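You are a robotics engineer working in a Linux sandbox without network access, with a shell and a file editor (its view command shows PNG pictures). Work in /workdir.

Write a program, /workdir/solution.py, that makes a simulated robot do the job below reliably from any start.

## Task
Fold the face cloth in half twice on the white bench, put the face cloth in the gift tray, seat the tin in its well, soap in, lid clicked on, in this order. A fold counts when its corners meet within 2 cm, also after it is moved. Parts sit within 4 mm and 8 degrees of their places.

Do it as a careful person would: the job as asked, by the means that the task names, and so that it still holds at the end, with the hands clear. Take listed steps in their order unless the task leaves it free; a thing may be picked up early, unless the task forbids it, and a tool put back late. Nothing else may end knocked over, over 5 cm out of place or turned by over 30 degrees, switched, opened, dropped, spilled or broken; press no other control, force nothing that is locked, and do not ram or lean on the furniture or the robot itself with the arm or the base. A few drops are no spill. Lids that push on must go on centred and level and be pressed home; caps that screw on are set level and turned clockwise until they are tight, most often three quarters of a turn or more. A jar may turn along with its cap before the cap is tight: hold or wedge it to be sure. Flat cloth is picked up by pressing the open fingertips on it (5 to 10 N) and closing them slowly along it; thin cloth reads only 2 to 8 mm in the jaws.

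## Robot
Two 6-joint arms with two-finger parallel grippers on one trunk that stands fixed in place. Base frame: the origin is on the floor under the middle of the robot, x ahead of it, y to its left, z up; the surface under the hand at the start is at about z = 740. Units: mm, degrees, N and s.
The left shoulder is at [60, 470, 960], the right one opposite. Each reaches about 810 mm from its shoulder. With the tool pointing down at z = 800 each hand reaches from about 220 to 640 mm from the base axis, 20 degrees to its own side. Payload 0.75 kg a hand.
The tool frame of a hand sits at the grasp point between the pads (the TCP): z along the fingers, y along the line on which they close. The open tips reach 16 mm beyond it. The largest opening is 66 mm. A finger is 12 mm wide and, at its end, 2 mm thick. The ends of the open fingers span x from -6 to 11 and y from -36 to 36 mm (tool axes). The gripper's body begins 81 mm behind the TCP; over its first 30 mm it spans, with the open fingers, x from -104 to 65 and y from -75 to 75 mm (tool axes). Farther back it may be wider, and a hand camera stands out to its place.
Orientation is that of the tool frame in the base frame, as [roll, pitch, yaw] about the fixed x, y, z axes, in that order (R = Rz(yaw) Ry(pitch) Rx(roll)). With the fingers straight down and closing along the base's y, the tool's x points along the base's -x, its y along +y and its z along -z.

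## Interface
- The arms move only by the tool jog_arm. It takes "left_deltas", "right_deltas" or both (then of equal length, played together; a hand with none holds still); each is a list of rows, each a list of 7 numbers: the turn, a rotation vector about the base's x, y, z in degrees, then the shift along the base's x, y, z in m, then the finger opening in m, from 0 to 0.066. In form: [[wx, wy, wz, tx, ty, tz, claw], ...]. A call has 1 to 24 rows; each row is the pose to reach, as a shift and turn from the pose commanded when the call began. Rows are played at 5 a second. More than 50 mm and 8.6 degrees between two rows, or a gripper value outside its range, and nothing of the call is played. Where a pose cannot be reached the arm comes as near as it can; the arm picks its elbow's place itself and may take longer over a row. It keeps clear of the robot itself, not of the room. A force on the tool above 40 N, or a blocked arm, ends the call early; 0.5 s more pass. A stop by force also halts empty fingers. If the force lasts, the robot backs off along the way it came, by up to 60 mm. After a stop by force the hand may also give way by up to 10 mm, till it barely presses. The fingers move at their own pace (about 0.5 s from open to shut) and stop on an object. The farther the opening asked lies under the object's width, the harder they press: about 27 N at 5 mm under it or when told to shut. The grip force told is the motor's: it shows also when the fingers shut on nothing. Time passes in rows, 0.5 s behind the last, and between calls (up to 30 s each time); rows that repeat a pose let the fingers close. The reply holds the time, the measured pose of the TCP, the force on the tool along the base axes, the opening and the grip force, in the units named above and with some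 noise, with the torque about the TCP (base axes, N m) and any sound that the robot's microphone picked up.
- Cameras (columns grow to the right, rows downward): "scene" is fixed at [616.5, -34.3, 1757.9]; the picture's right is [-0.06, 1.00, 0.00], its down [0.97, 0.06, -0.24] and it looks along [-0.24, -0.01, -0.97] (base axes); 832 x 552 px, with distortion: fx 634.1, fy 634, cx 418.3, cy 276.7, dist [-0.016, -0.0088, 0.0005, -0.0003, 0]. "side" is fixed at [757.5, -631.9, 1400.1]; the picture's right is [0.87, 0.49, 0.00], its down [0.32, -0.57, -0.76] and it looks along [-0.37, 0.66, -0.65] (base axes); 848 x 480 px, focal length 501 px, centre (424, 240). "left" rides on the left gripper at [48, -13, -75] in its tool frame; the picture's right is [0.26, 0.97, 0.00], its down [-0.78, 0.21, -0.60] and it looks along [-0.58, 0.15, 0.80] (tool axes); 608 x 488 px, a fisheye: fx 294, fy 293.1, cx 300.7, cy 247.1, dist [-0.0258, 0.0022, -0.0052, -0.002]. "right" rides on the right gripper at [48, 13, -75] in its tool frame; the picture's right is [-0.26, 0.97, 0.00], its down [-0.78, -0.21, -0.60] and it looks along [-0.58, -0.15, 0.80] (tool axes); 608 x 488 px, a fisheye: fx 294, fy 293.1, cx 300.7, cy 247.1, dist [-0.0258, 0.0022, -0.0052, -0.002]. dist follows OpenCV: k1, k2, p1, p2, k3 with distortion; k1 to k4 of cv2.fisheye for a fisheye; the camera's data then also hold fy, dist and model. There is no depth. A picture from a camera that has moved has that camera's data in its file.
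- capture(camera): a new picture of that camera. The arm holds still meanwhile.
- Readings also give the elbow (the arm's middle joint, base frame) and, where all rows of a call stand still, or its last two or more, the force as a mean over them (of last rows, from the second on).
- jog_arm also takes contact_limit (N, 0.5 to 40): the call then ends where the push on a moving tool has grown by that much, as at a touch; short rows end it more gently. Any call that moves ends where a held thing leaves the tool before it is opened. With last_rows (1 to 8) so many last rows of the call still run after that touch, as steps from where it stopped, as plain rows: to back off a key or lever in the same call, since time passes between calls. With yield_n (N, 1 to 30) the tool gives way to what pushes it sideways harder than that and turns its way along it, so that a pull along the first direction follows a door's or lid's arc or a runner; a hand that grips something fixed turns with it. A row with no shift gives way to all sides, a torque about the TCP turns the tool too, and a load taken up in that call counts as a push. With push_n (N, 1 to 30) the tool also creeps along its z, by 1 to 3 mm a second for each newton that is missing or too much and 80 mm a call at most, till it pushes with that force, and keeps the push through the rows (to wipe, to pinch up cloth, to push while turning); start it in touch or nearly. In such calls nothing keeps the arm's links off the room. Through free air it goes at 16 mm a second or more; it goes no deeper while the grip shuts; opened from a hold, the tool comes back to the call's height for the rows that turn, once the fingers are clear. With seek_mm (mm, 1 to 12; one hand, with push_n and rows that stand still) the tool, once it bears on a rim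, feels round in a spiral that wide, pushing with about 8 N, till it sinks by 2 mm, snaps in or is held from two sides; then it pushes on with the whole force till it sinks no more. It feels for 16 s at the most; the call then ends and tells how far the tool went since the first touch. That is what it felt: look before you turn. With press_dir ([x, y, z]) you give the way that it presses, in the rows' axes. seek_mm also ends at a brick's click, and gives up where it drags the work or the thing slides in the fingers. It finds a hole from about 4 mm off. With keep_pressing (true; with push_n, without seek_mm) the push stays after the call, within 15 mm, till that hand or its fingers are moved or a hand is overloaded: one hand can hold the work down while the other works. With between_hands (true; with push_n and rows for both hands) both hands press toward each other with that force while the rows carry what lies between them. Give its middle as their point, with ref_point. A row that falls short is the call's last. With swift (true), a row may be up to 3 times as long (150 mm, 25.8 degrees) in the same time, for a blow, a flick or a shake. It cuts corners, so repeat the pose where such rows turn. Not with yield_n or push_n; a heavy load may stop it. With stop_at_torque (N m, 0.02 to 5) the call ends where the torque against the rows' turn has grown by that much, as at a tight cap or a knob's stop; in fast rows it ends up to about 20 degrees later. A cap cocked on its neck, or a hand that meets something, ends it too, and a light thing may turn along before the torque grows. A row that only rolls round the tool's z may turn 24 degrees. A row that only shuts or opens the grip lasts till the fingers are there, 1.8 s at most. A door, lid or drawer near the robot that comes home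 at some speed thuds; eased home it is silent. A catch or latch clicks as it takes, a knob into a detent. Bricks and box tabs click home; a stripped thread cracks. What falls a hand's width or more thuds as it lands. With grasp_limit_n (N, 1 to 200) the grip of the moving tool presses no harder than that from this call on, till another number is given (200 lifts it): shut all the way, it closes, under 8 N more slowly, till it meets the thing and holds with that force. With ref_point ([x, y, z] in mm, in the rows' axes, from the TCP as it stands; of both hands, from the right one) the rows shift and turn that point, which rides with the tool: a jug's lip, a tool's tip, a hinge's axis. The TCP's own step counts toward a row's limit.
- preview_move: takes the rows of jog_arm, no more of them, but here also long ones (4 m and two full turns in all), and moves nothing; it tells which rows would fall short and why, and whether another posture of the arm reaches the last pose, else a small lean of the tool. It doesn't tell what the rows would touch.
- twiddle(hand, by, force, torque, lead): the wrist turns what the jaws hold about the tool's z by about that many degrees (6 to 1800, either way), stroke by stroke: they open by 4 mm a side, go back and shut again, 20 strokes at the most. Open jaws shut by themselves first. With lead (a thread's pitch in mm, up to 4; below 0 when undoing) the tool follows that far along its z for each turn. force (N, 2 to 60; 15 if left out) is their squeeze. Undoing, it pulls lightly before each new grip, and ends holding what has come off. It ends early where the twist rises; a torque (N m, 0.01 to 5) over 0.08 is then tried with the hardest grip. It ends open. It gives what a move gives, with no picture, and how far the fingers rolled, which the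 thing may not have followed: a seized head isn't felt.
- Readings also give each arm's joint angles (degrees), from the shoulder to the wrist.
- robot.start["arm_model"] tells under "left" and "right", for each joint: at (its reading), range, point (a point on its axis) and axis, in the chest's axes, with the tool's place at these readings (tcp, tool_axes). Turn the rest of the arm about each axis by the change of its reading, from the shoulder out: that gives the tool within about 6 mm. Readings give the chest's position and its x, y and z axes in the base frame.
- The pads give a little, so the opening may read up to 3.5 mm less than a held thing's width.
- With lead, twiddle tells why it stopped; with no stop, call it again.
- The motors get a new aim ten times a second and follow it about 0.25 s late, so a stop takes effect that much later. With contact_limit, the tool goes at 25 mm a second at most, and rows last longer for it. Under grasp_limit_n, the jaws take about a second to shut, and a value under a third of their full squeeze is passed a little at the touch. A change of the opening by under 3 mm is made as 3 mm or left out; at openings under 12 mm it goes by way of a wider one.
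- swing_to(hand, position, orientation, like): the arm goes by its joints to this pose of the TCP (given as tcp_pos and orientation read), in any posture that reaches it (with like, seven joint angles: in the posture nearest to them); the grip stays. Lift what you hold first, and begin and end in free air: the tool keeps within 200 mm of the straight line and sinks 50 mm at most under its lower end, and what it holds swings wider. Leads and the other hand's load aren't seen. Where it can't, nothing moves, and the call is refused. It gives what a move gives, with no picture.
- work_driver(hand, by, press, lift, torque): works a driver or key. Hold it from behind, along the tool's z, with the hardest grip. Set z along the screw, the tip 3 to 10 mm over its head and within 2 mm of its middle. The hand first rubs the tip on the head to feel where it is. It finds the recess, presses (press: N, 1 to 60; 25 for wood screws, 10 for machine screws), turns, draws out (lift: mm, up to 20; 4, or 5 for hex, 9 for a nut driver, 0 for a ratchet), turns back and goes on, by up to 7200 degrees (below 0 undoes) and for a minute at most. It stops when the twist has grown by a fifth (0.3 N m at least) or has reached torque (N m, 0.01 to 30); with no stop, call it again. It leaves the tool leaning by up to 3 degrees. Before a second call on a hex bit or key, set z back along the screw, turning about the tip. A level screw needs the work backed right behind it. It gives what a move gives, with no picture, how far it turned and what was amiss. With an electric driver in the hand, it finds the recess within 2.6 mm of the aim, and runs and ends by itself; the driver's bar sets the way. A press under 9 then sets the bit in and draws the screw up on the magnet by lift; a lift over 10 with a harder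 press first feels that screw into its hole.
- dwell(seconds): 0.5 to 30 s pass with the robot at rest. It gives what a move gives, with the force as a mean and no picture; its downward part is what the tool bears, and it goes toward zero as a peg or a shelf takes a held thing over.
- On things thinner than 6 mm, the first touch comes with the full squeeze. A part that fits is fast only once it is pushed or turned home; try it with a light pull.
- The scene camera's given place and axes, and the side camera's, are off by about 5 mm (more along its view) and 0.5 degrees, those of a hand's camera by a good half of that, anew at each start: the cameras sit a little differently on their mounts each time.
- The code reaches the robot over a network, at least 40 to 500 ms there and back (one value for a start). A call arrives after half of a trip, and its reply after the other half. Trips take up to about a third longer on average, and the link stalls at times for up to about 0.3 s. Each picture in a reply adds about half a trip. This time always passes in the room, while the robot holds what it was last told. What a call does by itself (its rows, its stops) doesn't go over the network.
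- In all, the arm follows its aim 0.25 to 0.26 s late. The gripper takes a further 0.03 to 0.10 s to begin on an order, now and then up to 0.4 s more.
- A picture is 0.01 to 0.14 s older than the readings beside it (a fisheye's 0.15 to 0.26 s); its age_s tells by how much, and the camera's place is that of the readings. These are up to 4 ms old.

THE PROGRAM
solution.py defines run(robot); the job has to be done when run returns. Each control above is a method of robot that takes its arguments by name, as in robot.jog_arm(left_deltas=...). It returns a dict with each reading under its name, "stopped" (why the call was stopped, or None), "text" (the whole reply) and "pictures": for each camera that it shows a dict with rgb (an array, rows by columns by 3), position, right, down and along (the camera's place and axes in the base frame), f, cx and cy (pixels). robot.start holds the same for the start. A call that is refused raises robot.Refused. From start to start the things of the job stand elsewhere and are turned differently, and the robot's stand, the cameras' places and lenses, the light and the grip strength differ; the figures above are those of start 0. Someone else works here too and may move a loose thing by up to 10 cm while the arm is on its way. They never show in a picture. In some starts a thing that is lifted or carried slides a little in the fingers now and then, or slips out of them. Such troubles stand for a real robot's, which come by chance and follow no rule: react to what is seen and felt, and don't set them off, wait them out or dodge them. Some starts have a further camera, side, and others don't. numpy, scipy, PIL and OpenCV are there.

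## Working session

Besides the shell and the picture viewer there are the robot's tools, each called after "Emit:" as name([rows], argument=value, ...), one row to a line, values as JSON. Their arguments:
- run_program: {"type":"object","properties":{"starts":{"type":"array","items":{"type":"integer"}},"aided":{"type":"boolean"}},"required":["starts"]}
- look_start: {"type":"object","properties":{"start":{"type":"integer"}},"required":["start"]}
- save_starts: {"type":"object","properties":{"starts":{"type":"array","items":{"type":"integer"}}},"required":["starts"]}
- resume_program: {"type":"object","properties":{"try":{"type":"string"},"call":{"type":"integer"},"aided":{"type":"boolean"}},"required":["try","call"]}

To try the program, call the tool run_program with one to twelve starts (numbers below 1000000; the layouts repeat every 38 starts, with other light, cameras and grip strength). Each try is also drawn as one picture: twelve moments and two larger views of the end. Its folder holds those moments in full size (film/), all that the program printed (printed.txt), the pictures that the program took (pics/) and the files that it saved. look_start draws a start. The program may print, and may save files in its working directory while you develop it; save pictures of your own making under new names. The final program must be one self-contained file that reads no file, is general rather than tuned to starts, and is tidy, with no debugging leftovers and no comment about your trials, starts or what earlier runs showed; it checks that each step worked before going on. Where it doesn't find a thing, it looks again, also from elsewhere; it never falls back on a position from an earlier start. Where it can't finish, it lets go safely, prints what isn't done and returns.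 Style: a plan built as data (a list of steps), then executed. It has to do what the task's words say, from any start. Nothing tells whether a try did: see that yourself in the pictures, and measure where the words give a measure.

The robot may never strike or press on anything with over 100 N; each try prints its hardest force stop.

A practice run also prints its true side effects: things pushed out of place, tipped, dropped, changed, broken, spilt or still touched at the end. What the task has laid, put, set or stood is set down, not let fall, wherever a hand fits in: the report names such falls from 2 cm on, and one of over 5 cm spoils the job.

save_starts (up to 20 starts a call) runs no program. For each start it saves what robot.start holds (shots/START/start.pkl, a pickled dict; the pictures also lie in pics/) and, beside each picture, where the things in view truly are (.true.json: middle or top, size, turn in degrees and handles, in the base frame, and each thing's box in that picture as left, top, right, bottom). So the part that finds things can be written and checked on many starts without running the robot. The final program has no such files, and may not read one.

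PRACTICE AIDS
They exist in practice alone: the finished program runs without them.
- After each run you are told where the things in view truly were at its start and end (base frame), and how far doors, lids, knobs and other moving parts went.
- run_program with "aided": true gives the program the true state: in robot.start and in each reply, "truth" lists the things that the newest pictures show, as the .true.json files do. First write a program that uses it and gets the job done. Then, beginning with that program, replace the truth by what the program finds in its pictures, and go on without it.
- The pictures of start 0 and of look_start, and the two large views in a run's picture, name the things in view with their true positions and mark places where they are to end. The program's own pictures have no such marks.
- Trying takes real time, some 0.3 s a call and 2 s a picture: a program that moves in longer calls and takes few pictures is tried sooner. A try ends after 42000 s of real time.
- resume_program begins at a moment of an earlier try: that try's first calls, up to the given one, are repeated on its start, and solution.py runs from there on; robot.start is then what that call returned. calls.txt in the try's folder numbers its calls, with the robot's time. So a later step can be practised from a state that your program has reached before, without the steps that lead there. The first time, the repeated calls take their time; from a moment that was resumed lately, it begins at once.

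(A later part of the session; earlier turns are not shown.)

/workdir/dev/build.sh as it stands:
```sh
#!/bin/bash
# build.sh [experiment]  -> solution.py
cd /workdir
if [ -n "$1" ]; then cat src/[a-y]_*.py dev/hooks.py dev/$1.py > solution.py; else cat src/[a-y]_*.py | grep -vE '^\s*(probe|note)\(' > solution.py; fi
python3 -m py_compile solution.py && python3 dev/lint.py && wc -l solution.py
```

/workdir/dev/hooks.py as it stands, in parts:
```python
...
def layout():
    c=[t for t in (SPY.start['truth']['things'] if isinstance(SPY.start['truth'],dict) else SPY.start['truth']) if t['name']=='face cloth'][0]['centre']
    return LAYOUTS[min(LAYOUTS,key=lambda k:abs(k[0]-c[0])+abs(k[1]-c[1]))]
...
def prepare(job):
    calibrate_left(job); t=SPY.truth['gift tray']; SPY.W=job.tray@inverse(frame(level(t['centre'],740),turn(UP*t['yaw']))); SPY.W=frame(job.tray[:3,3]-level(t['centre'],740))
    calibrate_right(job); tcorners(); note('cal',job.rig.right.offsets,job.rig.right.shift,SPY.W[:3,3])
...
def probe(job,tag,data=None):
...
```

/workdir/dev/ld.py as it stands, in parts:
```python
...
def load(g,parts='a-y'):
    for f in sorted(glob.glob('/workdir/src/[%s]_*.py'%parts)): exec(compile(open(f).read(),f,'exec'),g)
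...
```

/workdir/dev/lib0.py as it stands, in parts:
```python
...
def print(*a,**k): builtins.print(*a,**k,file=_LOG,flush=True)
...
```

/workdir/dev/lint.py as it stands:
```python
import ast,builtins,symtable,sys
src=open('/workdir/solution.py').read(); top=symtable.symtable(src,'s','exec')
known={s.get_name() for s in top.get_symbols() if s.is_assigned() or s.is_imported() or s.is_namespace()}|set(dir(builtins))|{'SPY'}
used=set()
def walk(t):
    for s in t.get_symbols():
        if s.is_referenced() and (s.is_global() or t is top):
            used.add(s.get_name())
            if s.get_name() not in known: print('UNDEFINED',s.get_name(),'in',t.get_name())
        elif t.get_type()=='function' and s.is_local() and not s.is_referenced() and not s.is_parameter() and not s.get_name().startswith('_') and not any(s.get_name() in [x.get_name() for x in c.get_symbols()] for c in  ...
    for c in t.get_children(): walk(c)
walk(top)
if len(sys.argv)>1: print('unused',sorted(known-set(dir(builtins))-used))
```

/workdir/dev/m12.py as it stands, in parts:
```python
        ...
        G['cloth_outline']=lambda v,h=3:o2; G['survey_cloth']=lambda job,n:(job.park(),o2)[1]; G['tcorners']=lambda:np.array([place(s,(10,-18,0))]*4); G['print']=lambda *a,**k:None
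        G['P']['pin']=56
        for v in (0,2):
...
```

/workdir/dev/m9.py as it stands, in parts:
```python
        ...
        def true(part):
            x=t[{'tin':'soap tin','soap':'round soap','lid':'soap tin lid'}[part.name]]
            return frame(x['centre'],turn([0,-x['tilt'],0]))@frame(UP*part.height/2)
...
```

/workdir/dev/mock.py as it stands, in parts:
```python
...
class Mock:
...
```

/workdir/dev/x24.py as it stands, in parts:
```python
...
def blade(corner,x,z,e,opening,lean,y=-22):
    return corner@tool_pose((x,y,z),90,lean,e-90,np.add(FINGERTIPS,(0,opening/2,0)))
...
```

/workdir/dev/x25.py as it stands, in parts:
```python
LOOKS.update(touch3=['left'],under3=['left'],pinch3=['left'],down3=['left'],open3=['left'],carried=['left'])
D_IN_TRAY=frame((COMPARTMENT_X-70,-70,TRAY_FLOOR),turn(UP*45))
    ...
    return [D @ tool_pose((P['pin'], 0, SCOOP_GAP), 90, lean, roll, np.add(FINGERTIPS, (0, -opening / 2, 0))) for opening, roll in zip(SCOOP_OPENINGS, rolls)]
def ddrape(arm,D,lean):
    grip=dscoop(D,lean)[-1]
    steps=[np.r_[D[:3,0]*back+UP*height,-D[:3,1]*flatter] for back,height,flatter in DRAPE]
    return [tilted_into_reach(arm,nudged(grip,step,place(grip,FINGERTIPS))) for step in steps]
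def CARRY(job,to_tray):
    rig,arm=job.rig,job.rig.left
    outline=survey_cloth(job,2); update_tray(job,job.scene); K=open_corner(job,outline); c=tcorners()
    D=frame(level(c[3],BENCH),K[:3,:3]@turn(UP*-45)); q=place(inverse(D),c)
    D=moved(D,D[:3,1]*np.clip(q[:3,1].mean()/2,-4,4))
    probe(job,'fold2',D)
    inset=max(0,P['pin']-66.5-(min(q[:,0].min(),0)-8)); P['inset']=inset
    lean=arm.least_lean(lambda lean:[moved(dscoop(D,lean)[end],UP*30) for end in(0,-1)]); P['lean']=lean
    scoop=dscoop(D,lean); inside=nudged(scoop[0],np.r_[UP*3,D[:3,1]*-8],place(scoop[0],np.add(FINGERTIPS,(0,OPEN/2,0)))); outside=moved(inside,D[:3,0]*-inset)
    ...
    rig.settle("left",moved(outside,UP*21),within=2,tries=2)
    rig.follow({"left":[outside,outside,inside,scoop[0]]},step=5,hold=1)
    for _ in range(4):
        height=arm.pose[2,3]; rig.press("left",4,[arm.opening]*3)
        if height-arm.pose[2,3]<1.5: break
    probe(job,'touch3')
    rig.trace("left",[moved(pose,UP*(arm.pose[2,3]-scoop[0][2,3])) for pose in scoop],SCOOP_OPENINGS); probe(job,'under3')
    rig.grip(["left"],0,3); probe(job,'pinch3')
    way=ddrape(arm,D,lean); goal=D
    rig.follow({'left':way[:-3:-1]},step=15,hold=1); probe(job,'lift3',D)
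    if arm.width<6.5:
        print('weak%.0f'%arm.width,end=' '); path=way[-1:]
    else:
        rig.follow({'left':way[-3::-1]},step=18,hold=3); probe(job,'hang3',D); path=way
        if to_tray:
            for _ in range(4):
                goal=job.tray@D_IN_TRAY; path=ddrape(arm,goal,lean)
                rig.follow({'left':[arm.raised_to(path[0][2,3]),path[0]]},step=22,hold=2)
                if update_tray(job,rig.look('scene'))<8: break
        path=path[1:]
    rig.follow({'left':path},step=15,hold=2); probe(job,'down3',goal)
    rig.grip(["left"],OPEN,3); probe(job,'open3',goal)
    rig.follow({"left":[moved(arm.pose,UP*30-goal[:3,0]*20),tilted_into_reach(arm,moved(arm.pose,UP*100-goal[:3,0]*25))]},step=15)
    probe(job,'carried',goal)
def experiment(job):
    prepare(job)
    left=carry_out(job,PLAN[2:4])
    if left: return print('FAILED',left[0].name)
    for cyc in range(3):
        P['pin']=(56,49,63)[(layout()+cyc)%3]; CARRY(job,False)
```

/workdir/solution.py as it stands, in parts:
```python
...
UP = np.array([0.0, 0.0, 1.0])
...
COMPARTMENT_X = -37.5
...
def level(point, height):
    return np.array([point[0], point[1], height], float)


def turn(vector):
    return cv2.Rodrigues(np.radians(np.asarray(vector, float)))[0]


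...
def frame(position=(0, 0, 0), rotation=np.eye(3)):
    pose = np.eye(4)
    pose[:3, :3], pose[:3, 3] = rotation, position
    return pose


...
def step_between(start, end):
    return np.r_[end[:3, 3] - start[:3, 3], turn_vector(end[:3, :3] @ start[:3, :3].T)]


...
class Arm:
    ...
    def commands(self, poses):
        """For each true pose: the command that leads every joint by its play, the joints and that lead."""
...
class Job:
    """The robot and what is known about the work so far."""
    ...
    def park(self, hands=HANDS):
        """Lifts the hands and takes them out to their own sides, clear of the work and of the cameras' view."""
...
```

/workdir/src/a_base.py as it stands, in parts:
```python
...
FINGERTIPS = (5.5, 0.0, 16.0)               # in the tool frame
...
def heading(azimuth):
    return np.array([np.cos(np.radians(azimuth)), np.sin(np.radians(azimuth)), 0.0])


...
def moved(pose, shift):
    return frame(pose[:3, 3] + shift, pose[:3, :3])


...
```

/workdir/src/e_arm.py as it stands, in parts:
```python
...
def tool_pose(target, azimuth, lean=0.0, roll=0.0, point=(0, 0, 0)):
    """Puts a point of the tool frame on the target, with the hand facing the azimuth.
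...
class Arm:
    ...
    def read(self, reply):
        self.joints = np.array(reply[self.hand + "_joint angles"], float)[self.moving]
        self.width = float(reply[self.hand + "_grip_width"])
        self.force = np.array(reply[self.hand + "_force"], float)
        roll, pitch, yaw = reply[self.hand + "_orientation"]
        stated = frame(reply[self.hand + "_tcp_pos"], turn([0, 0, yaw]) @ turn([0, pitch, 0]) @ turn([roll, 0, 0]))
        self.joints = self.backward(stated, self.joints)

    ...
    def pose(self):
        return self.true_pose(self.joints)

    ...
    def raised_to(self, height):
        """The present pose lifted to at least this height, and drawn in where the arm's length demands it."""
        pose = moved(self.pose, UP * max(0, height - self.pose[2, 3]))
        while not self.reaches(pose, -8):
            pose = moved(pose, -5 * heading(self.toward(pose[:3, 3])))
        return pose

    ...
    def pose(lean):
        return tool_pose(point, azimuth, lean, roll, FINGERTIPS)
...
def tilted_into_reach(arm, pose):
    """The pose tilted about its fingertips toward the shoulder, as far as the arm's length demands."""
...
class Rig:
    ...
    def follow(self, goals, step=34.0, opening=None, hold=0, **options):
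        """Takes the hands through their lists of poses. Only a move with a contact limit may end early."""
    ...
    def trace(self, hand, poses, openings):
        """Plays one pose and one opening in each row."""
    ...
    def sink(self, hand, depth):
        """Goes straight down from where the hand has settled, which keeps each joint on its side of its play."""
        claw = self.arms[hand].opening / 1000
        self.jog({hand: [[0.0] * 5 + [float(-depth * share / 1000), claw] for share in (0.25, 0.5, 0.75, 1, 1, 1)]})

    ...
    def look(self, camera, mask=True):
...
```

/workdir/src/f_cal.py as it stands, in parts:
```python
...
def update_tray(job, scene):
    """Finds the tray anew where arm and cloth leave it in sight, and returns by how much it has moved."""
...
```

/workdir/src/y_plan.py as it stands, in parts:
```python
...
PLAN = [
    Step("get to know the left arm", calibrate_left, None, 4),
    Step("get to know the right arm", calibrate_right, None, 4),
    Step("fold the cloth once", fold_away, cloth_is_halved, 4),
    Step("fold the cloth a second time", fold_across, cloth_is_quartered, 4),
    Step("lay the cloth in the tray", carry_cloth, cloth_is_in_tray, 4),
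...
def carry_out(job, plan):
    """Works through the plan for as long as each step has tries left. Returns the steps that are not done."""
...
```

View /workdir/dev/img/a.png

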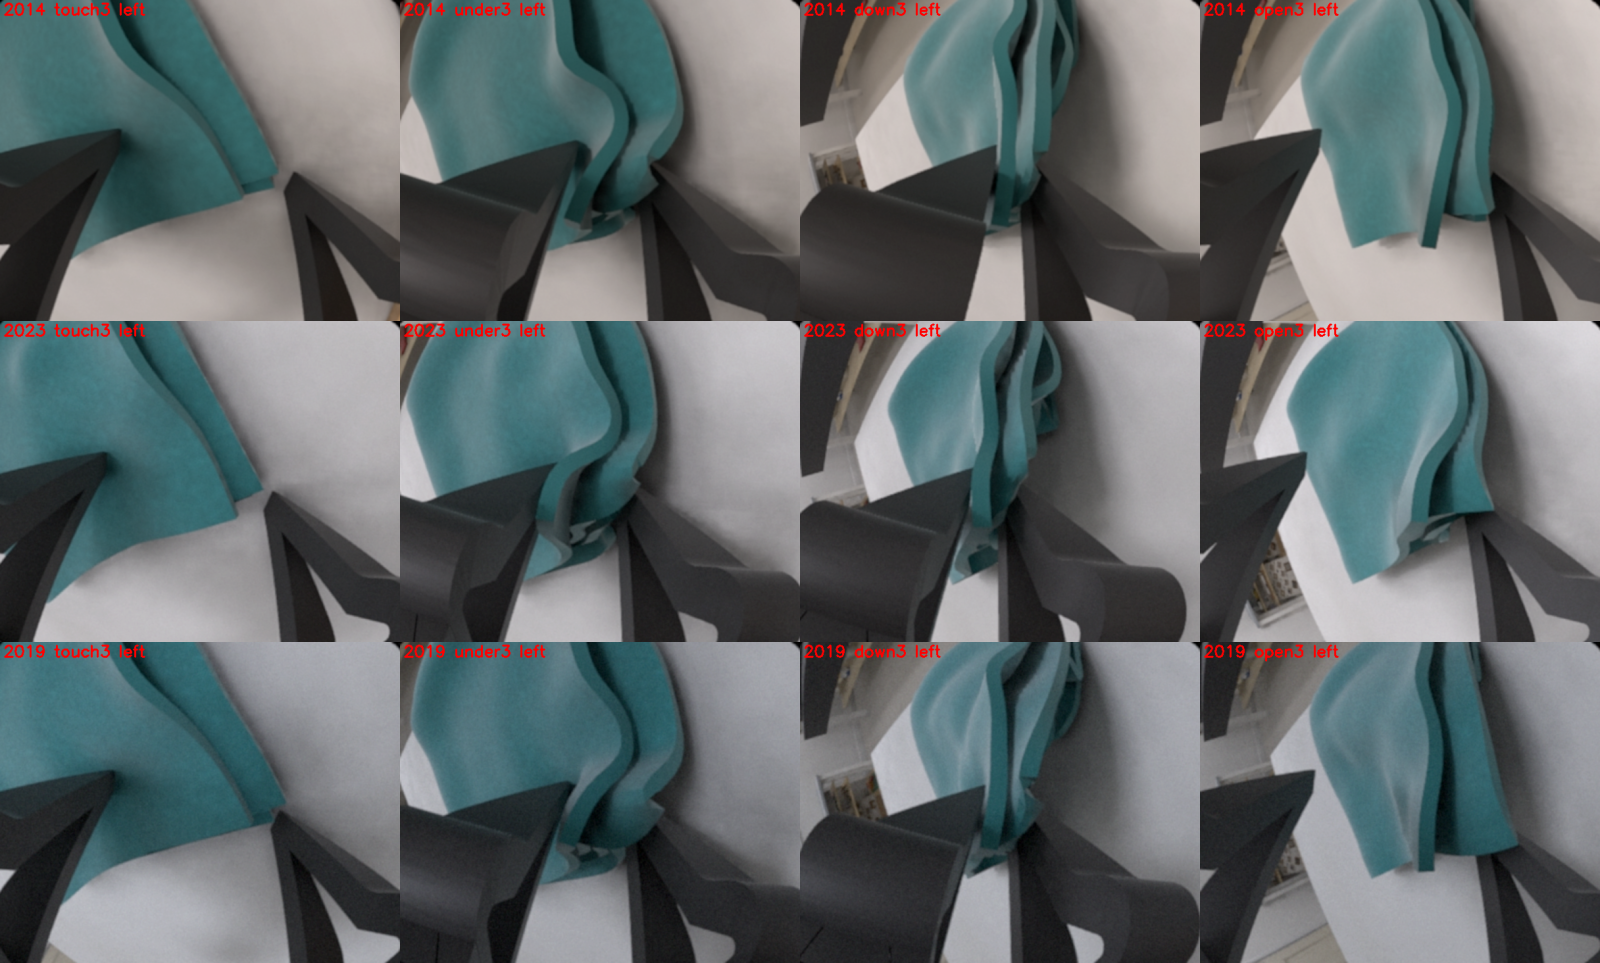

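```bash
cd /workdir && python3 - <<'E'
s=open('dev/x25.py').read()
a=s.index('def ddrape'); b=s.index('def CARRY')
s=s[:a]+'''def blade(D,x,z,e,w,lean,y=0):
    return D@tool_pose((x,y,z),90,lean,e-90,np.add(FINGERTIPS,(0,w/2,0)))
def ddrape(arm,D,lean,h=0):
    way=D[:3,:3]@heading(h); x=P['pin']-13
    return [tilted_into_reach(arm,moved(blade(D,x,z,P['e'] if back else 56,10,lean),way*back)) for back,z in P['drape']]
'''+s[b:]
a=s.index("    way=ddrape(arm,D,lean)"); b=s.index('def experiment')
s=s[:a]+'''    way=ddrape(arm,D,lean); goal=D
    rig.follow({'left':way[-3:-2]},step=15,hold=1); probe(job,'lift3',D)
    if arm.width<6.5:
        print('weak%.0f'%arm.width,end=' '); path=way[-1:]
    else:
        rig.follow({'left':way[-4::-1]},step=18); path=ddrape(arm,goal,lean,P['h']); rig.follow({'left':path[:1]},step=18,hold=3); probe(job,'hang3',D)
        if to_tray:
            for _ in range(4):
                goal=job.tray@D_IN_TRAY; path=ddrape(arm,goal,lean,P['h'])
                rig.follow({'left':[arm.raised_to(path[0][2,3]),path[0]]},step=22,hold=2)
                if update_tray(job,rig.look('scene'))<8: break
        path=path[1:]
    rig.follow({'left':path},step=15,hold=1)
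    for _ in range(3):
        if arm.pose[2,3]-path[-1][2,3]<4: break
        rig.sink('left',min(arm.pose[2,3]-path[-1][2,3],10))
    probe(job,'down3',goal)
    x,z=P['pin']-13,P['drape'][-1][1]; ws=np.arange(10,67,8.); shift=(arm.pose[:3,3]-path[-1][:3,3])*[1,1,0]
    rig.trace('left',[moved(blade(goal,x-(w-10)*.45,z-(w-10)*P['sag'],56,w,lean),shift) for w in ws],np.r_[0,ws[:-1]+8]); probe(job,'open3',goal)
    z-=56*P['sag']
    rig.follow({"left":[moved(p,shift) for p in(blade(goal,0,z+2,56,66,lean),blade(goal,-12,z+14,58,66,lean),blade(goal,-18,50,60,66,lean),tilted_into_reach(arm,blade(goal,-18,120,60,66,lean)))]},step=8)
    probe(job,'carried',goal)
'''+'''P.update(pin=53,e=56,h=0,sag=0.1,drape=((119,215),(110,168),(83,130),(53,92),(26,56),(9,30),(0,16)))
def experiment(job):
    prepare(job)
    left=carry_out(job,PLAN[2:4])
    if left: return print('FAILED',left[0].name)
    for cyc in range(3):
        P['h']=(0,-18,18)[(layout()+cyc)%3]; CARRY(job,False)
'''
open('dev/x26.py','w').write(s.replace("carried=['left'])","carried=['left','scene'])").replace("down3=['left']","down3=['left','scene']"))
E
dev/build.sh x26 && sed -i "s/G\['P'\]\['pin'\]=56/pass/" dev/m12.py && TRAY=1 python3 dev/m12.py
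```

```text
1832 solution.py
0:l5  1:l19 [(5, -26, 13), (5, 15, 13)] 2:l0  3:l5  4:l0  5:l10 [(1, -36, 14), (1, -37, 13)] 6:l9 [(1, -38, 13), (1, -39, 9)] 7:l15 [(1, -40, 12), (1, -39, 6)] 8:l9 [(1, -40, 11), (1, -40, 3)] 9:l0  10:l10 [(1, -40, 13), (1, -40, 6)] 11:l8 [(1, -44, 14), (1, -43, 4)] 12:l0  13:l0  14:l4  15:l0 [(1, -38, 14), (1, -40, 13)] 16:l6  17:l18 [(5, -41, 13), (5, 15, 11)] 18:l13 [(1, -36, 14), (1, -36, 7)] 19:l10 [(1, -44, 14), (1, -43, 5)] 20:l3 [(1, -41, 11), (1, -41, 3)] 21:l0  22:l2  23:l8 [(1, -44, 12), (1, -43, 7)] 24:l4 [(1, -45, 13), (1, -44, 11)] 25:l9 [(1, -42, 13), (1, -42, 7)] 26:l0  27:l8 [(1, -47, 13), (1, -45, 6)] 28:l2  29:l12 [(1, -41, 13), (1, -40, 8)] 30:l0  31:l0  32:l2  33:l0  34:l8 [(1, -41, 13), (1, -42, 12)] 35:l13 [(1, -39, 14), (1, -39, 8)] 36:l9 [(1, -43, 14), (1, -42, 5)] 37:l25 [(5, -30, 14), (5, -8, 13)] 
```

Emit:
run_program(starts=[2035,2036,2037,2038,2040,2042,2044,2045,2046,2047,2048,2050], aided=true)

```text
start 2035: the program ran to its end; ended at 228 s after 131 calls; force stops 0; side effects: none; picture: runs/045_start2035/film.png
truly, at the start (base frame, mm): face cloth middle [504.0, -21.0, 743.0], its own corners [[371.0, 157.0, 743.0], [328.0, -142.0, 743.0], [628.0, -191.0, 743.0], [671.0, 108.0, 743.0]], 100% lying open; white bench top [680.0, 340.0, 740.0], turned -90.0 degrees; gift tray top [582.0, 378.0, 745.0], turned -105.0 degrees; gift tray middle [573.0, 342.0, 754.0], turned -105.0 degrees; soap tin middle [313.0, 426.0, 759.0], turned -143.0 degrees; round soap middle [361.0, 349.0, 758.0], turned 91.0 degrees; soap tin lid middle [307.0, 266.0, 751.0], turned -110.0 degrees; tin board middle [361.0, 349.0, 743.0], turned -89.0 degrees; folded yellow t-shirt middle [504.0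, 706.0, 775.0], turned -89.0 degrees; folded yellow t-shirt middle [521.0, 711.0, 755.0], turned -91.0 degrees; shirt board middle [510.0, 710.0, 743.0], turned -90.0 degrees
truly, at the end (base frame, mm): face cloth middle [351.0, -36.0, 756.0], its own corners [[395.0, 53.0, 743.0], [387.0, 52.0, 749.0], [389.0, 54.0, 759.0], [384.0, 33.0, 743.0]], 27% lying open; white bench top [680.0, 340.0, 740.0], turned -90.0 degrees; gift tray top [582.0, 378.0, 745.0], turned -105.0 degrees; gift tray middle [573.0, 342.0, 754.0], turned -105.0 degrees; soap tin middle [313.0, 426.0, 759.0], turned -143.0 degrees; round soap middle [361.0, 349.0, 758.0], turned 91.0 degrees; soap tin lid middle [307.0, 266.0, 751.0], turned -110.0 degrees; tin board middle [361.0, 349.0, 743.0], turned -89.0 degrees
f12 c18 f18 c17 f17 c22

start 2036: the program ran to its end; ended at 273 s after 146 calls; force stops 0; side effects: none; picture: runs/045_start2036/film.png
truly, at the start (base frame, mm): face cloth middle [517.0, -96.0, 743.0], its own corners [[343.0, 41.0, 743.0], [379.0, -259.0, 743.0], [681.0, -228.0, 743.0], [645.0, 72.0, 743.0]], 100% lying open; white bench top [680.0, 240.0, 740.0], turned -90.0 degrees; gift tray top [559.0, 285.0, 745.0], turned -95.0 degrees; gift tray middle [555.0, 247.0, 754.0], turned -95.0 degrees; soap tin middle [339.0, 369.0, 760.0], turned -118.0 degrees; round soap middle [361.0, 247.0, 758.0], turned 92.0 degrees; soap tin lid middle [337.0, 126.0, 752.0], turned 68.0 degrees; tin board middle [361.0, 247.0, 743.0], turned -88.0 degrees; folded yellow t-shirt middle [504.0, 606.0, 775.0], turned -89.0 degrees; folded yellow t-shirt middle [521.0, 611.0, 755.0], turned -91.0 degrees; shirt board middle [510.0, 610.0, 743.0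], turned -90.0 degrees
truly, at the end (base frame, mm): face cloth middle [373.0, -26.0, 754.0], its own corners [[429.0, 74.0, 743.0], [407.0, 63.0, 752.0], [397.0, 50.0, 768.0], [411.0, 44.0, 743.0]], 29% lying open; white bench top [680.0, 240.0, 740.0], turned -90.0 degrees; gift tray top [559.0, 285.0, 745.0], turned -95.0 degrees; gift tray middle [555.0, 247.0, 754.0], turned -95.0 degrees; soap tin middle [339.0, 369.0, 760.0], turned -118.0 degrees; round soap middle [361.0, 247.0, 758.0], turned 92.0 degrees; soap tin lid middle [337.0, 126.0, 752.0], turned 68.0 degrees; tin board middle [361.0, 247.0, 743.0], turned -88.0 degrees
f15 c23 f23 c25 f25 c40

start 2037: the program ran to its end; ended at 232 s after 136 calls; force stops 0; side effects: none; picture: runs/045_start2037/film.png
truly, at the start (base frame, mm): face cloth middle [467.0, -146.0, 743.0], its own corners [[287.0, -17.0, 743.0], [337.0, -315.0, 743.0], [638.0, -270.0, 743.0], [587.0, 28.0, 743.0]], 100% lying open; white bench top [680.0, 190.0, 740.0], turned -90.0 degrees; gift tray top [546.0, 251.0, 745.0], turned -90.0 degrees; gift tray middle [546.0, 213.0, 754.0], turned -90.0 degrees; soap tin middle [311.0, 321.0, 758.0], turned -91.0 degrees; round soap middle [364.0, 214.0, 758.0], turned 90.0 degrees; soap tin lid middle [316.0, 144.0, 752.0], turned -168.0 degrees; tin board middle [364.0, 214.0, 743.0], turned -90.0 degrees; folded yellow t-shirt middle [504.0, 556.0, 775.0], turned -89.0 degrees
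truly, at the end (base frame, mm): face cloth middle [329.0, -94.0, 757.0], its own corners [[370.0, -14.0, 743.0], [359.0, -2.0, 743.0], [363.0, -5.0, 754.0], [362.0, -33.0, 743.0]], 26% lying open; white bench top [680.0, 190.0, 740.0], turned -90.0 degrees; gift tray top [546.0, 251.0, 745.0], turned -90.0 degrees; gift tray middle [546.0, 213.0, 754.0], turned -90.0 degrees; soap tin middle [311.0, 321.0, 758.0], turned -91.0 degrees; round soap middle [364.0, 214.0, 758.0], turned 90.0 degrees; soap tin lid middle [316.0, 144.0, 752.0], turned -168.0 degrees; tin board middle [364.0, 214.0, 743.0], turned -90.0 degrees
f21 c24 f24 c25 f25 c31

start 2038: the program ran to its end; ended at 260 s after 147 calls; force stops 0; side effects: none; picture: runs/045_start2038/film.png
truly, at the start (base frame, mm): face cloth middle [525.0, -134.0, 743.0], its own corners [[320.0, -49.0, 743.0], [437.0, -328.0, 743.0], [719.0, -215.0, 743.0], [602.0, 63.0, 743.0]], 100% lying open; white bench top [680.0, 240.0, 740.0], turned -90.0 degrees; gift tray top [542.0, 279.0, 745.0], turned -87.0 degrees; gift tray middle [544.0, 242.0, 754.0], turned -87.0 degrees; soap tin middle [318.0, 389.0, 759.0], turned -126.0 degrees; round soap middle [366.0, 255.0, 758.0], turned 90.0 degrees; soap tin lid middle [352.0, 175.0, 752.0], turned 71.0 degrees; tin board middle [366.0, 255.0, 743.0], turned -90.0 degrees; folded yellow t-shirt middle [504.0, 606.0, 775.0], turned -89.0 degrees; folded yellow t-shirt middle [521.0, 611.0, 755.0], turned -91.0 degrees
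truly, at the end (base frame, mm): face cloth middle [350.0, -44.0, 757.0], its own corners [[412.0, 30.0, 743.0], [400.0, 34.0, 747.0], [402.0, 38.0, 755.0], [395.0, 14.0, 743.0]], 26% lying open; white bench top [680.0, 240.0, 740.0], turned -90.0 degrees; gift tray top [542.0, 279.0, 745.0], turned -87.0 degrees; gift tray middle [544.0, 242.0, 754.0], turned -87.0 degrees; soap tin middle [318.0, 389.0, 759.0], turned -126.0 degrees; round soap middle [366.0, 255.0, 758.0], turned 90.0 degrees; soap tin lid middle [352.0, 175.0, 752.0], turned 71.0 degrees; tin board middle [366.0, 255.0, 743.0], turned -90.0 degrees
f10 c15 f15 c22 f22 c25

start 2040: the program ran to its end; ended at 260 s after 135 calls; force stops 0; side effects: none; picture: runs/045_start2040/film.png
truly, at the start (base frame, mm): face cloth middle [521.0, -64.0, 743.0], its own corners [[360.0, 88.0, 743.0], [369.0, -214.0, 743.0], [673.0, -210.0, 743.0], [663.0, 92.0, 743.0]], 100% lying open; white bench top [680.0, 290.0, 740.0], turned -90.0 degrees; gift tray top [568.0, 325.0, 745.0], turned -91.0 degrees; gift tray middle [567.0, 288.0, 754.0], turned -91.0 degrees; soap tin middle [337.0, 445.0, 760.0], turned -170.0 degrees; round soap middle [355.0, 335.0, 758.0], turned 90.0 degrees; soap tin lid middle [335.0, 206.0, 752.0], turned -51.0 degrees; tin board middle [355.0, 335.0, 743.0], turned -90.0 degrees; folded yellow t-shirt middle [504.0, 656.0, 775.0], turned -89.0 degrees; folded yellow t-shirt middle [521.0, 661.0, 755.0], turned -91.0 degrees; shirt board middle [510.0, 660.0, 743.0], turned -90.0 degrees
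truly, at the end (base frame, mm): face cloth middle [345.0, -59.0, 755.0], its own corners [[360.0, 36.0, 743.0], [351.0, 40.0, 743.0], [357.0, 41.0, 756.0], [348.0, 11.0, 743.0]], 27% lying open; white bench top [680.0, 290.0, 740.0], turned -90.0 degrees; gift tray top [568.0, 325.0, 745.0], turned -91.0 degrees; gift tray middle [567.0, 288.0, 754.0], turned -91.0 degrees; soap tin middle [337.0, 445.0, 760.0], turned -170.0 degrees; round soap middle [355.0, 335.0, 758.0], turned 90.0 degrees; soap tin lid middle [335.0, 206.0, 752.0], turned -51.0 degrees; tin board middle [355.0, 335.0, 743.0], turned -90.0 degrees
f17 c19 f19 c43 f43 c31

start 2042: the program ran to its end; ended at 261 s after 137 calls; force stops 0; side effects: none; picture: runs/045_start2042/film.png
truly, at the start (base frame, mm): face cloth middle [498.0, -129.0, 743.0], its own corners [[294.0, -43.0, 743.0], [409.0, -322.0, 743.0], [692.0, -212.0, 743.0], [577.0, 67.0, 743.0]], 100% lying open; white bench top [680.0, 240.0, 740.0], turned -90.0 degrees; gift tray top [566.0, 284.0, 745.0], turned -97.0 degrees; gift tray middle [562.0, 247.0, 754.0], turned -97.0 degrees; soap tin middle [314.0, 328.0, 758.0], turned 11.0 degrees; round soap middle [366.0, 255.0, 758.0], turned 90.0 degrees; soap tin lid middle [366.0, 165.0, 752.0], turned 90.0 degrees; tin board middle [366.0, 255.0, 743.0], turned -90.0 degrees
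truly, at the end (base frame, mm): face cloth middle [317.0, -59.0, 757.0], its own corners [[376.0, 14.0, 745.0], [354.0, 20.0, 743.0], [364.0, 20.0, 762.0], [361.0, 1.0, 743.0]], 25% lying open; white bench top [680.0, 240.0, 740.0], turned -90.0 degrees; gift tray top [566.0, 284.0, 745.0], turned -97.0 degrees; gift tray middle [562.0, 247.0, 754.0], turned -97.0 degrees; soap tin middle [314.0, 328.0, 758.0], turned 11.0 degrees; round soap middle [366.0, 255.0, 758.0], turned 90.0 degrees; soap tin lid middle [366.0, 165.0, 752.0], turned 90.0 degrees; tin board middle [366.0, 255.0, 743.0], turned -90.0 degrees
f11 c17 f17 c29 f29 c22

start 2044: the program ran to its end; ended at 226 s after 134 calls; force stops 0; side effects: none; picture: runs/045_start2044/film.png
truly, at the start (base frame, mm): face cloth middle [464.0, -2.0, 743.0], its own corners [[292.0, 138.0, 743.0], [324.0, -163.0, 743.0], [626.0, -136.0, 743.0], [594.0, 164.0, 743.0]], 100% lying open; white bench top [630.0, 340.0, 740.0], turned -90.0 degrees; gift tray top [490.0, 397.0, 745.0], turned -89.0 degrees; gift tray middle [491.0, 359.0, 754.0], turned -89.0 degrees; soap tin middle [282.0, 424.0, 760.0], turned 153.0 degrees; round soap middle [316.0, 355.0, 758.0], turned 90.0 degrees; soap tin lid middle [275.0, 254.0, 752.0], turned -152.0 degrees; tin board middle [316.0, 355.0, 743.0], turned -90.0 degrees; folded yellow t-shirt middle [454.0, 706.0, 775.0], turned -89.0 degrees; folded yellow t-shirt middle [471.0, 711.0, 755.0], turned -91.0 degrees; shirt board middle [460.0, 710.0, 743.0], turned -90.0 degrees
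truly, at the end (base frame, mm): face cloth middle [357.0, -49.0, 756.0], its own corners [[373.0, 50.0, 745.0], [364.0, 45.0, 750.0], [366.0, 44.0, 761.0], [378.0, 10.0, 742.0]], 27% lying open; white bench top [630.0, 340.0, 740.0], turned -90.0 degrees; gift tray top [490.0, 397.0, 745.0], turned -89.0 degrees; gift tray middle [491.0, 359.0, 754.0], turned -89.0 degrees; soap tin middle [282.0, 424.0, 760.0], turned 153.0 degrees; round soap middle [316.0, 355.0, 758.0], turned 90.0 degrees; soap tin lid middle [275.0, 254.0, 752.0], turned -152.0 degrees; tin board middle [316.0, 355.0, 743.0], turned -90.0 degrees
f23 c19 f19 c17 f17 c40

start 2045: the program ran to its end; ended at 230 s after 139 calls; force stops 0; side effects: none; picture: runs/045_start2045/film.png
truly, at the start (base frame, mm): face cloth middle [434.0, -138.0, 743.0], its own corners [[293.0, 33.0, 743.0], [265.0, -268.0, 743.0], [566.0, -302.0, 743.0], [594.0, -1.0, 743.0]], 100% lying open; white bench top [630.0, 240.0, 740.0], turned -90.0 degrees; gift tray top [518.0, 281.0, 745.0], turned -93.0 degrees; gift tray middle [516.0, 243.0, 754.0], turned -93.0 degrees; soap tin middle [284.0, 339.0, 760.0], turned 95.0 degrees; round soap middle [307.0, 265.0, 758.0], turned 86.0 degrees; soap tin lid middle [301.0, 175.0, 752.0], turned 86.0 degrees; tin board middle [307.0, 265.0, 743.0], turned -94.0 degrees; folded yellow t-shirt middle [453.0, 606.0, 775.0], turned -89.0 degrees; folded yellow t-shirt middle [470.0, 611.0, 755.0], turned -91.0 degrees; shirt board middle [460.0, 610.0, 743.0], turned -90.0 degrees
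truly, at the end (base frame, mm): face cloth middle [334.0, -55.0, 756.0], its own corners [[367.0, 41.0, 743.0], [358.0, 37.0, 750.0], [361.0, 38.0, 757.0], [353.0, 15.0, 743.0]], 27% lying open; white bench top [630.0, 240.0, 740.0], turned -90.0 degrees; gift tray top [518.0, 281.0, 745.0], turned -93.0 degrees; gift tray middle [516.0, 243.0, 754.0], turned -93.0 degrees; soap tin middle [284.0, 339.0, 760.0], turned 95.0 degrees; round soap middle [307.0, 265.0, 758.0], turned 86.0 degrees; soap tin lid middle [301.0, 175.0, 752.0], turned 86.0 degrees; tin board middle [307.0, 265.0, 743.0], turned -94.0 degrees
f14 c13 f13 c31 f31 c29

start 2046: the program ran to its end; ended at 247 s after 137 calls; force stops 0; side effects: none; picture: runs/045_start2046/film.png
truly, at the start (base frame, mm): face cloth middle [486.0, -108.0, 743.0], its own corners [[303.0, 17.0, 743.0], [360.0, -280.0, 743.0], [660.0, -227.0, 743.0], [601.0, 69.0, 743.0]], 100% lying open; white bench top [680.0, 290.0, 740.0], turned -90.0 degrees; gift tray top [587.0, 353.0, 745.0], turned -91.0 degrees; gift tray middle [587.0, 315.0, 754.0], turned -91.0 degrees; soap tin middle [312.0, 419.0, 758.0], turned -103.0 degrees; round soap middle [366.0, 305.0, 758.0], turned 90.0 degrees; soap tin lid middle [344.0, 152.0, 750.0], turned 108.0 degrees; tin board middle [366.0, 305.0, 743.0], turned -90.0 degrees; folded yellow t-shirt middle [503.0, 656.0, 775.0], turned -89.0 degrees; folded yellow t-shirt middle [520.0, 661.0, 755.0], turned -91.0 degrees; shirt board middle [510.0, 660.0, 743.0], turned -90.0 degrees
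truly, at the end (base frame, mm): face cloth middle [350.0, -47.0, 757.0], its own corners [[370.0, 43.0, 743.0], [369.0, 44.0, 748.0], [372.0, 43.0, 755.0], [368.0, 19.0, 743.0]], 25% lying open; white bench top [680.0, 290.0, 740.0], turned -90.0 degrees; gift tray top [587.0, 353.0, 745.0], turned -91.0 degrees; gift tray middle [587.0, 315.0, 754.0], turned -91.0 degrees; soap tin middle [312.0, 419.0, 758.0], turned -103.0 degrees; round soap middle [366.0, 305.0, 758.0], turned 90.0 degrees; soap tin lid middle [344.0, 152.0, 750.0], turned 108.0 degrees; tin board middle [366.0, 305.0, 743.0], turned -90.0 degrees
f10 c12 f12 c17 f17 c25

start 2047: the program ran to its end; ended at 237 s after 147 calls; force stops 0; side effects: none; picture: runs/045_start2047/film.png
truly, at the start (base frame, mm): face cloth middle [501.0, -93.0, 743.0], its own corners [[333.0, 51.0, 743.0], [356.0, -250.0, 743.0], [660.0, -232.0, 743.0], [635.0, 69.0, 743.0]], 100% lying open; white bench top [680.0, 290.0, 740.0], turned -90.0 degrees; gift tray top [561.0, 332.0, 745.0], turned -86.0 degrees; gift tray middle [564.0, 294.0, 754.0], turned -86.0 degrees; soap tin middle [341.0, 411.0, 760.0], turned -123.0 degrees; round soap middle [348.0, 309.0, 758.0], turned 87.0 degrees; soap tin lid middle [343.0, 219.0, 752.0], turned 87.0 degrees; tin board middle [348.0, 309.0, 743.0], turned -93.0 degrees; folded yellow t-shirt middle [504.0, 656.0, 775.0], turned -89.0 degrees; folded yellow t-shirt middle [521.0, 661.0, 755.0], turned -91.0 degrees; shirt board middle [510.0, 660.0, 743.0], turned -90.0 degrees
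truly, at the end (base frame, mm): face cloth middle [348.0, -37.0, 755.0], its own corners [[386.0, 47.0, 743.0], [379.0, 54.0, 743.0], [383.0, 50.0, 752.0], [374.0, 28.0, 743.0]], 27% lying open; white bench top [680.0, 290.0, 740.0], turned -90.0 degrees; gift tray top [561.0, 332.0, 745.0], turned -86.0 degrees; gift tray middle [564.0, 294.0, 754.0], turned -86.0 degrees; soap tin middle [341.0, 411.0, 760.0], turned -123.0 degrees; round soap middle [348.0, 309.0, 758.0], turned 87.0 degrees; soap tin lid middle [343.0, 219.0, 752.0], turned 87.0 degrees; tin board middle [348.0, 309.0, 743.0], turned -93.0 degrees
f18 c21 f21 c22 f22 c26

start 2048: the program ran to its end; ended at 241 s after 136 calls; force stops 0; side effects: none; picture: runs/045_start2048/film.png
truly, at the start (base frame, mm): face cloth middle [495.0, -196.0, 743.0], its own corners [[304.0, -83.0, 743.0], [381.0, -375.0, 743.0], [676.0, -304.0, 743.0], [599.0, -12.0, 743.0]], 100% lying open; white bench top [680.0, 190.0, 740.0], turned -90.0 degrees; gift tray top [560.0, 247.0, 745.0], turned -95.0 degrees; gift tray middle [557.0, 209.0, 754.0], turned -95.0 degrees; soap tin middle [348.0, 319.0, 760.0], turned -130.0 degrees; round soap middle [366.0, 205.0, 758.0], turned 90.0 degrees; soap tin lid middle [335.0, 85.0, 751.0], turned 18.0 degrees; tin board middle [366.0, 205.0, 743.0], turned -90.0 degrees; folded yellow t-shirt middle [503.0, 556.0, 775.0], turned -89.0 degrees; folded yellow t-shirt middle [520.0, 561.0, 755.0], turned -91.0 degrees; shirt board middle [510.0, 560.0, 743.0], turned -90.0 degrees
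truly, at the end (base frame, mm): face cloth middle [338.0, -70.0, 757.0], its own corners [[367.0, -22.0, 742.0], [379.0, -1.0, 744.0], [381.0, 4.0, 753.0], [361.0, -25.0, 745.0]], 25% lying open; white bench top [680.0, 190.0, 740.0], turned -90.0 degrees; gift tray top [560.0, 247.0, 745.0], turned -95.0 degrees; gift tray middle [557.0, 209.0, 754.0], turned -95.0 degrees; soap tin middle [348.0, 319.0, 760.0], turned -130.0 degrees; round soap middle [366.0, 205.0, 758.0], turned 90.0 degrees; soap tin lid middle [335.0, 85.0, 751.0], turned 18.0 degrees; tin board middle [366.0, 205.0, 743.0], turned -90.0 degrees
f9 c13 f13 c25 f25 c35

start 2050: the program ran to its end; ended at 227 s after 138 calls; force stops 0; side effects: none; picture: runs/045_start2050/film.png
truly, at the start (base frame, mm): face cloth middle [533.0, -148.0, 743.0], its own corners [[358.0, -12.0, 743.0], [396.0, -312.0, 743.0], [698.0, -279.0, 743.0], [659.0, 21.0, 743.0]], 100% lying open; white bench top [680.0, 190.0, 740.0], turned -90.0 degrees; gift tray top [558.0, 258.0, 745.0], turned -88.0 degrees; gift tray middle [560.0, 221.0, 754.0], turned -88.0 degrees; soap tin middle [294.0, 304.0, 757.0], turned 112.0 degrees; round soap middle [356.0, 215.0, 758.0], turned 92.0 degrees; soap tin lid middle [308.0, 87.0, 750.0], turned 37.0 degrees; tin board middle [356.0, 215.0, 743.0], turned -88.0 degrees; folded yellow t-shirt middle [504.0, 556.0, 775.0], turned -89.0 degrees; folded yellow t-shirt middle [521.0, 561.0, 755.0], turned -91.0 degrees; shirt board middle [510.0, 560.0, 743.0], turned -90.0 degrees
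truly, at the end (base frame, mm): face cloth middle [334.0, -71.0, 755.0], its own corners [[367.0, 18.0, 743.0], [362.0, 23.0, 746.0], [368.0, 21.0, 753.0], [355.0, -26.0, 742.0]], 27% lying open; white bench top [680.0, 190.0, 740.0], turned -90.0 degrees; gift tray top [558.0, 258.0, 745.0], turned -88.0 degrees; gift tray middle [560.0, 221.0, 754.0], turned -88.0 degrees; soap tin middle [294.0, 304.0, 757.0], turned 112.0 degrees; round soap middle [356.0, 215.0, 758.0], turned 92.0 degrees; soap tin lid middle [308.0, 87.0, 750.0], turned 37.0 degrees; tin board middle [356.0, 215.0, 743.0], turned -88.0 degrees
f8 c15 f15 c24 f24 c49
```

```bash
cd /workdir
python3 dev/t68.py 045 h | awk -F'|' 'NR==1 || $2 ~ /\.[01]$/' | sort -t'|' -k2.6,2.6 -s; python3 dev/t88.py 045 | tail -15
```

```text
['h'] |st|lo z touch,down,open|w|before c3 c0 c1 (xy rel c2)|dx 3 0 1|dy 3 0 1|mean|z|spread
  0|2035.0|  1  15   1|  9   9| -1   6  -4   0  -5  -5| 11   4   5|  2  -1  -2|  3 -12|  3   5   9  23| 12  18
  0|2038.0|  3  16   3| 10   9| -4   9  -6  -1  -3   0| 16   2   4| -2   4  -1|  6 -14|  3   3  13  24| 10  16
  0|2044.0|  1  19   3|  9   8| -4  23 -10  14  -4   0|  6  -1   3|-11 -11  -6|  5 -17|  3  12  19  28| 24  19
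  0|2047.0|  1  14   3|  9   9|  2   6  -1   1  -6 -10| 11   6   7|  1   1   0|  7 -15|  3   5   4  22| 18  21
  0|2050.0|  3  17   2| 10  10| -1   1  -4  -7  -2  -8| 13   4   1|  0   0   0|  2 -15|  3   4  13  22|  9  15
 18|2037.0|  3  17   3|  9   9|  4  13  -1   6  -5  -6| 10   6  10|  4   5   1| 12 -26|  3   5   3  21| 22  24
 18|2040.0|  1  18   1|  9   9|  4   8  -2   4  -5  -8| 14   4  11|  1   5   2| 11 -22|  3   3   3  21| 18  20
 18|2046.0|  2  13   2| 10  10| -4  -1  -8  -6  -6  -8| 12   8   8|  4   2   0| 11 -25|  3   6  11  24| 10  12
-18|2036.0|  2  17   2| 10  10| -9  11 -15   5  -7  -1|  3  -9  -3| -9  -6  -1| -6   1|  3   7  25  37| 16  23
-18|2042.0|  1  16   2| 10   9| -5   1  -9  -2  -6 -10|  9   3   4|  6   6   0| 10  -8|  3  11  14  29| 11  18
-18|2045.0|  1  18   1| 10  10| -5  10 -11   3  -5  -5|  6  -1   1| -7  -5  -2| -2 -11|  3  12  17  24| 15  14
-18|2048.0|  2  16   3| 10  10| -4   2  -9  -3  -6  -7| 10   2   3|-12  -9  -1|  5  -4|  3   6  13  28|  9  14
  0|2037.1|  3  17   3| 10   9| 18  13   8   9   3  -6|  0  -4   0|  1   1   0|  7 -20|  3   3   3  18| 24  25
  0|2040.1|  0  13   2| 10   9| 20   3   4   8   4  -7| 18  -4   2| 17   8   5|  7 -20|  2   3   3  25| 20  43
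  0|2046.1|  2  16   2| 11  10|  9  -1  -1  -5  -1  -8|  8   5   3| -2  -2  -1|  2 -22|  3   3  10  24| 12  17
 18|2036.1|  3  15   4| 12  11| -7   1 -23  -4  -9  -4|  7  -1   0| 14  13   5|  3 -19|  3   3  13  24| 23  26
 18|2042.1|  1  15   1| 12  11|  4   7  -6   4  -1 -10| 16   3   8| 13  11   8| 15 -21|  2   6   6  30| 18  29
 18|2045.1|  1  16   1| 10  10|  0   4 -12  -3  -4  -7| 20   5   5| 17   7   4| 15 -24|  2   5  13  25| 14  32
 18|2048.1|  2  17   3| 12  12|  8  -9  -5 -13  -2  -9| 17   8   6| 10  12   6| -2 -18|  3   3   9  18| 14  26
-18|2035.1|  1  15   1| 10  10| 11   8  -1  -1  -1  -7|  0  -3   1| -4  -5   0| -6  -6|  3   3  11  24| 18  17
-18|2038.1|  2  16   4| 11  11| 12   7  -4   3   1  -1|  4   0   2|  9   6   1| -1  -6|  3   3   9  21| 16  22
-18|2044.1|  1  18   1| 10   9|  3  12 -10   5  -1  -6|  2   2   2|  1  -2   3|  0 -14|  3  10  15  24| 19  18
-18|2047.1|  1  16   3| 11  11| 14   6   5   2   0 -10|  0  -6  -4| -4  -4   0| -8  -9|  3   3   6  15| 21  22
-18|2050.1|  2  17   2| 11  10| 12  -1  -1  -7  -2  -8|  6  -2  -1|  7   3   1| -1 -12|  3   3   8  16| 15  24
down3    tips  46.3  -5.9  20.3 sd   1.5   2.0   1.7 w 9.1
     c3  -3.9   2.6  18.0  sd   1.3   2.2   1.9  | vs c2 delta  16.7  -1.6 sd   2.5   3.9 | tool   3.0   4.3  15.4
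     c0  -8.5  -3.7  26.0  sd   4.7   2.9   6.6  | vs c2 delta  14.2  -2.0 sd   3.8   4.0 | tool   9.0   3.9   6.2
     c1 -18.5  -7.8  37.5  sd   4.9   5.1   9.7  | vs c2 delta   4.8  -0.8 sd   5.6   2.8 | tool  12.9   4.1 -11.2
     c2 -18.3  -3.0  52.0  sd   1.9   3.8   3.0  | vs c2 delta   0.0   0.0 sd   0.0   0.0 | tool   6.7  -3.3 -20.5
open3    tips  45.3 -10.6  21.7 sd   2.6   2.3   0.9 w 66.0
     c3 -25.4   2.9   5.0  sd   1.7   4.4   1.7  | vs c2 delta  12.8  -2.5 sd   3.4   7.9 | tool   2.6  30.5  16.4
     c0 -32.3  -4.3  14.5  sd   6.0   5.5   7.6  | vs c2 delta   7.5  -2.2 sd   3.7   9.1 | tool   9.5  30.6   4.1
     c1 -40.2  -8.7  26.0  sd   3.0   9.5  10.5  | vs c2 delta   2.0  -0.8 sd   2.8   3.1 | tool  13.3  30.1  -9.2
     c2 -35.9  -1.9  39.0  sd   2.9  10.4   5.9  | vs c2 delta   0.0   0.0 sd   0.0   0.0 | tool   5.2  20.5 -18.5
carried  tips  11.9  -0.3 135.7 sd   2.2   2.7   1.4 w 66.0
     c3  13.9  -7.2   3.0  sd   6.6   6.1   0.0  | vs c2 delta  10.1  -1.7 sd   3.5   5.9 | tool  24.1  66.8 129.5
     c0   0.1 -13.1   5.5  sd   8.2   7.1   3.1  | vs c2 delta   2.4  -0.7 sd   4.2   5.4 | tool  30.1  74.7 120.4
     c1   4.2 -19.2  13.0  sd   5.4   9.9   6.4  | vs c2 delta   4.6  -0.9 sd   3.8   2.1 | tool  34.1  69.2 116.5
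     c2   4.5 -13.7  24.0  sd   3.1   9.9   4.4  | vs c2 delta   0.0   0.0 sd   0.0   0.0 | tool  27.3  62.4 106.6
```

```bash
cd /workdir
cat > dev/t89.py <<'E'
import sys,json; sys.path.insert(0,'/workdir/dev'); from mock import *
import os; os.chdir('/tmp')
G={}; exec(open('/workdir/solution.py').read(),G); globals().update({k:v for k,v in G.items() if k[0]!='_'})
out={}
for n in range(38):
    m=Mock(G,n); job=Job(m); job.park(); arm=job.rig.left
    t=[t for t in json.load(open('/workdir/shots/%d/pics/000_scene.true.json'%n))['things'] if t['name']=='gift tray' and 'centre' in t][0]
    T=frame(level(t['centre'],740),turn(UP*t['yaw']))
    for name,D in(('near-left',frame((COMPARTMENT_X-70,-70,5),turn(UP*45))),('far-left',frame((COMPARTMENT_X-70,70,5),turn(UP*-45)))):
      for e in (56,68,80):
        DD=T@D; raw=[moved(blade(DD,40,z,e,10,0),DD[:3,:3]@heading(9)*b) for b,z in P['drape']]+[blade(DD,x,z,e,66,0) for x,z in((15,10),(-18,50))]
        try: path=[tilted_into_reach(arm,p) for p in raw]
        except Trouble: path=raw
        J=np.array([e[1] for e in arm.commands(path)])
        out.setdefault((name,e),[]).append((np.abs(J[:,4]).min(),J[:,4].max(),max(np.linalg.norm(step_between(a,b)[3:]) for a,b in zip(raw,path)),np.linalg.norm(step_between(raw[6],path[6])[3:]),np.abs(J[:,3]).max(),np.abs(J[:,5]).max()))
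for k,v in out.items():
    v=np.array(v); print(k,'minJ5',np.sort(v[:,0])[[0,2,5,10,19,37]].round(),'maxJ5',v[:,1].max().round(),'tilt at down',np.sort(v[:,3])[[0,10,19,28,35,37]].round(),'J4',v[:,4].max().round(),'J6',v[:,5].max().round())
E
python3 dev/t89.py
```

```text
('near-left', 56) minJ5 [ 5. 13. 15. 19. 23. 43.] maxJ5 67.0 tilt at down [0. 0. 0. 0. 0. 0.] J4 80.0 J6 81.0
('near-left', 68) minJ5 [23. 24. 24. 26. 30. 43.] maxJ5 79.0 tilt at down [0. 0. 0. 0. 0. 0.] J4 42.0 J6 83.0
('near-left', 80) minJ5 [32. 37. 40. 41. 43. 51.] maxJ5 85.0 tilt at down [0. 0. 0. 0. 0. 0.] J4 13.0 J6 84.0
('far-left', 56) minJ5 [66. 68. 70. 75. 79. 94.] maxJ5 112.0 tilt at down [ 0. 13. 18. 26. 32. 35.] J4 37.0 J6 72.0
('far-left', 68) minJ5 [65. 66. 68. 73. 78. 87.] maxJ5 107.0 tilt at down [ 0.  5.  9. 17. 22. 24.] J4 24.0 J6 65.0
('far-left', 80) minJ5 [63. 65. 67. 71. 75. 80.] maxJ5 99.0 tilt at down [ 0.  0.  4.  9. 15. 15.] J4 11.0 J6 59.0
```

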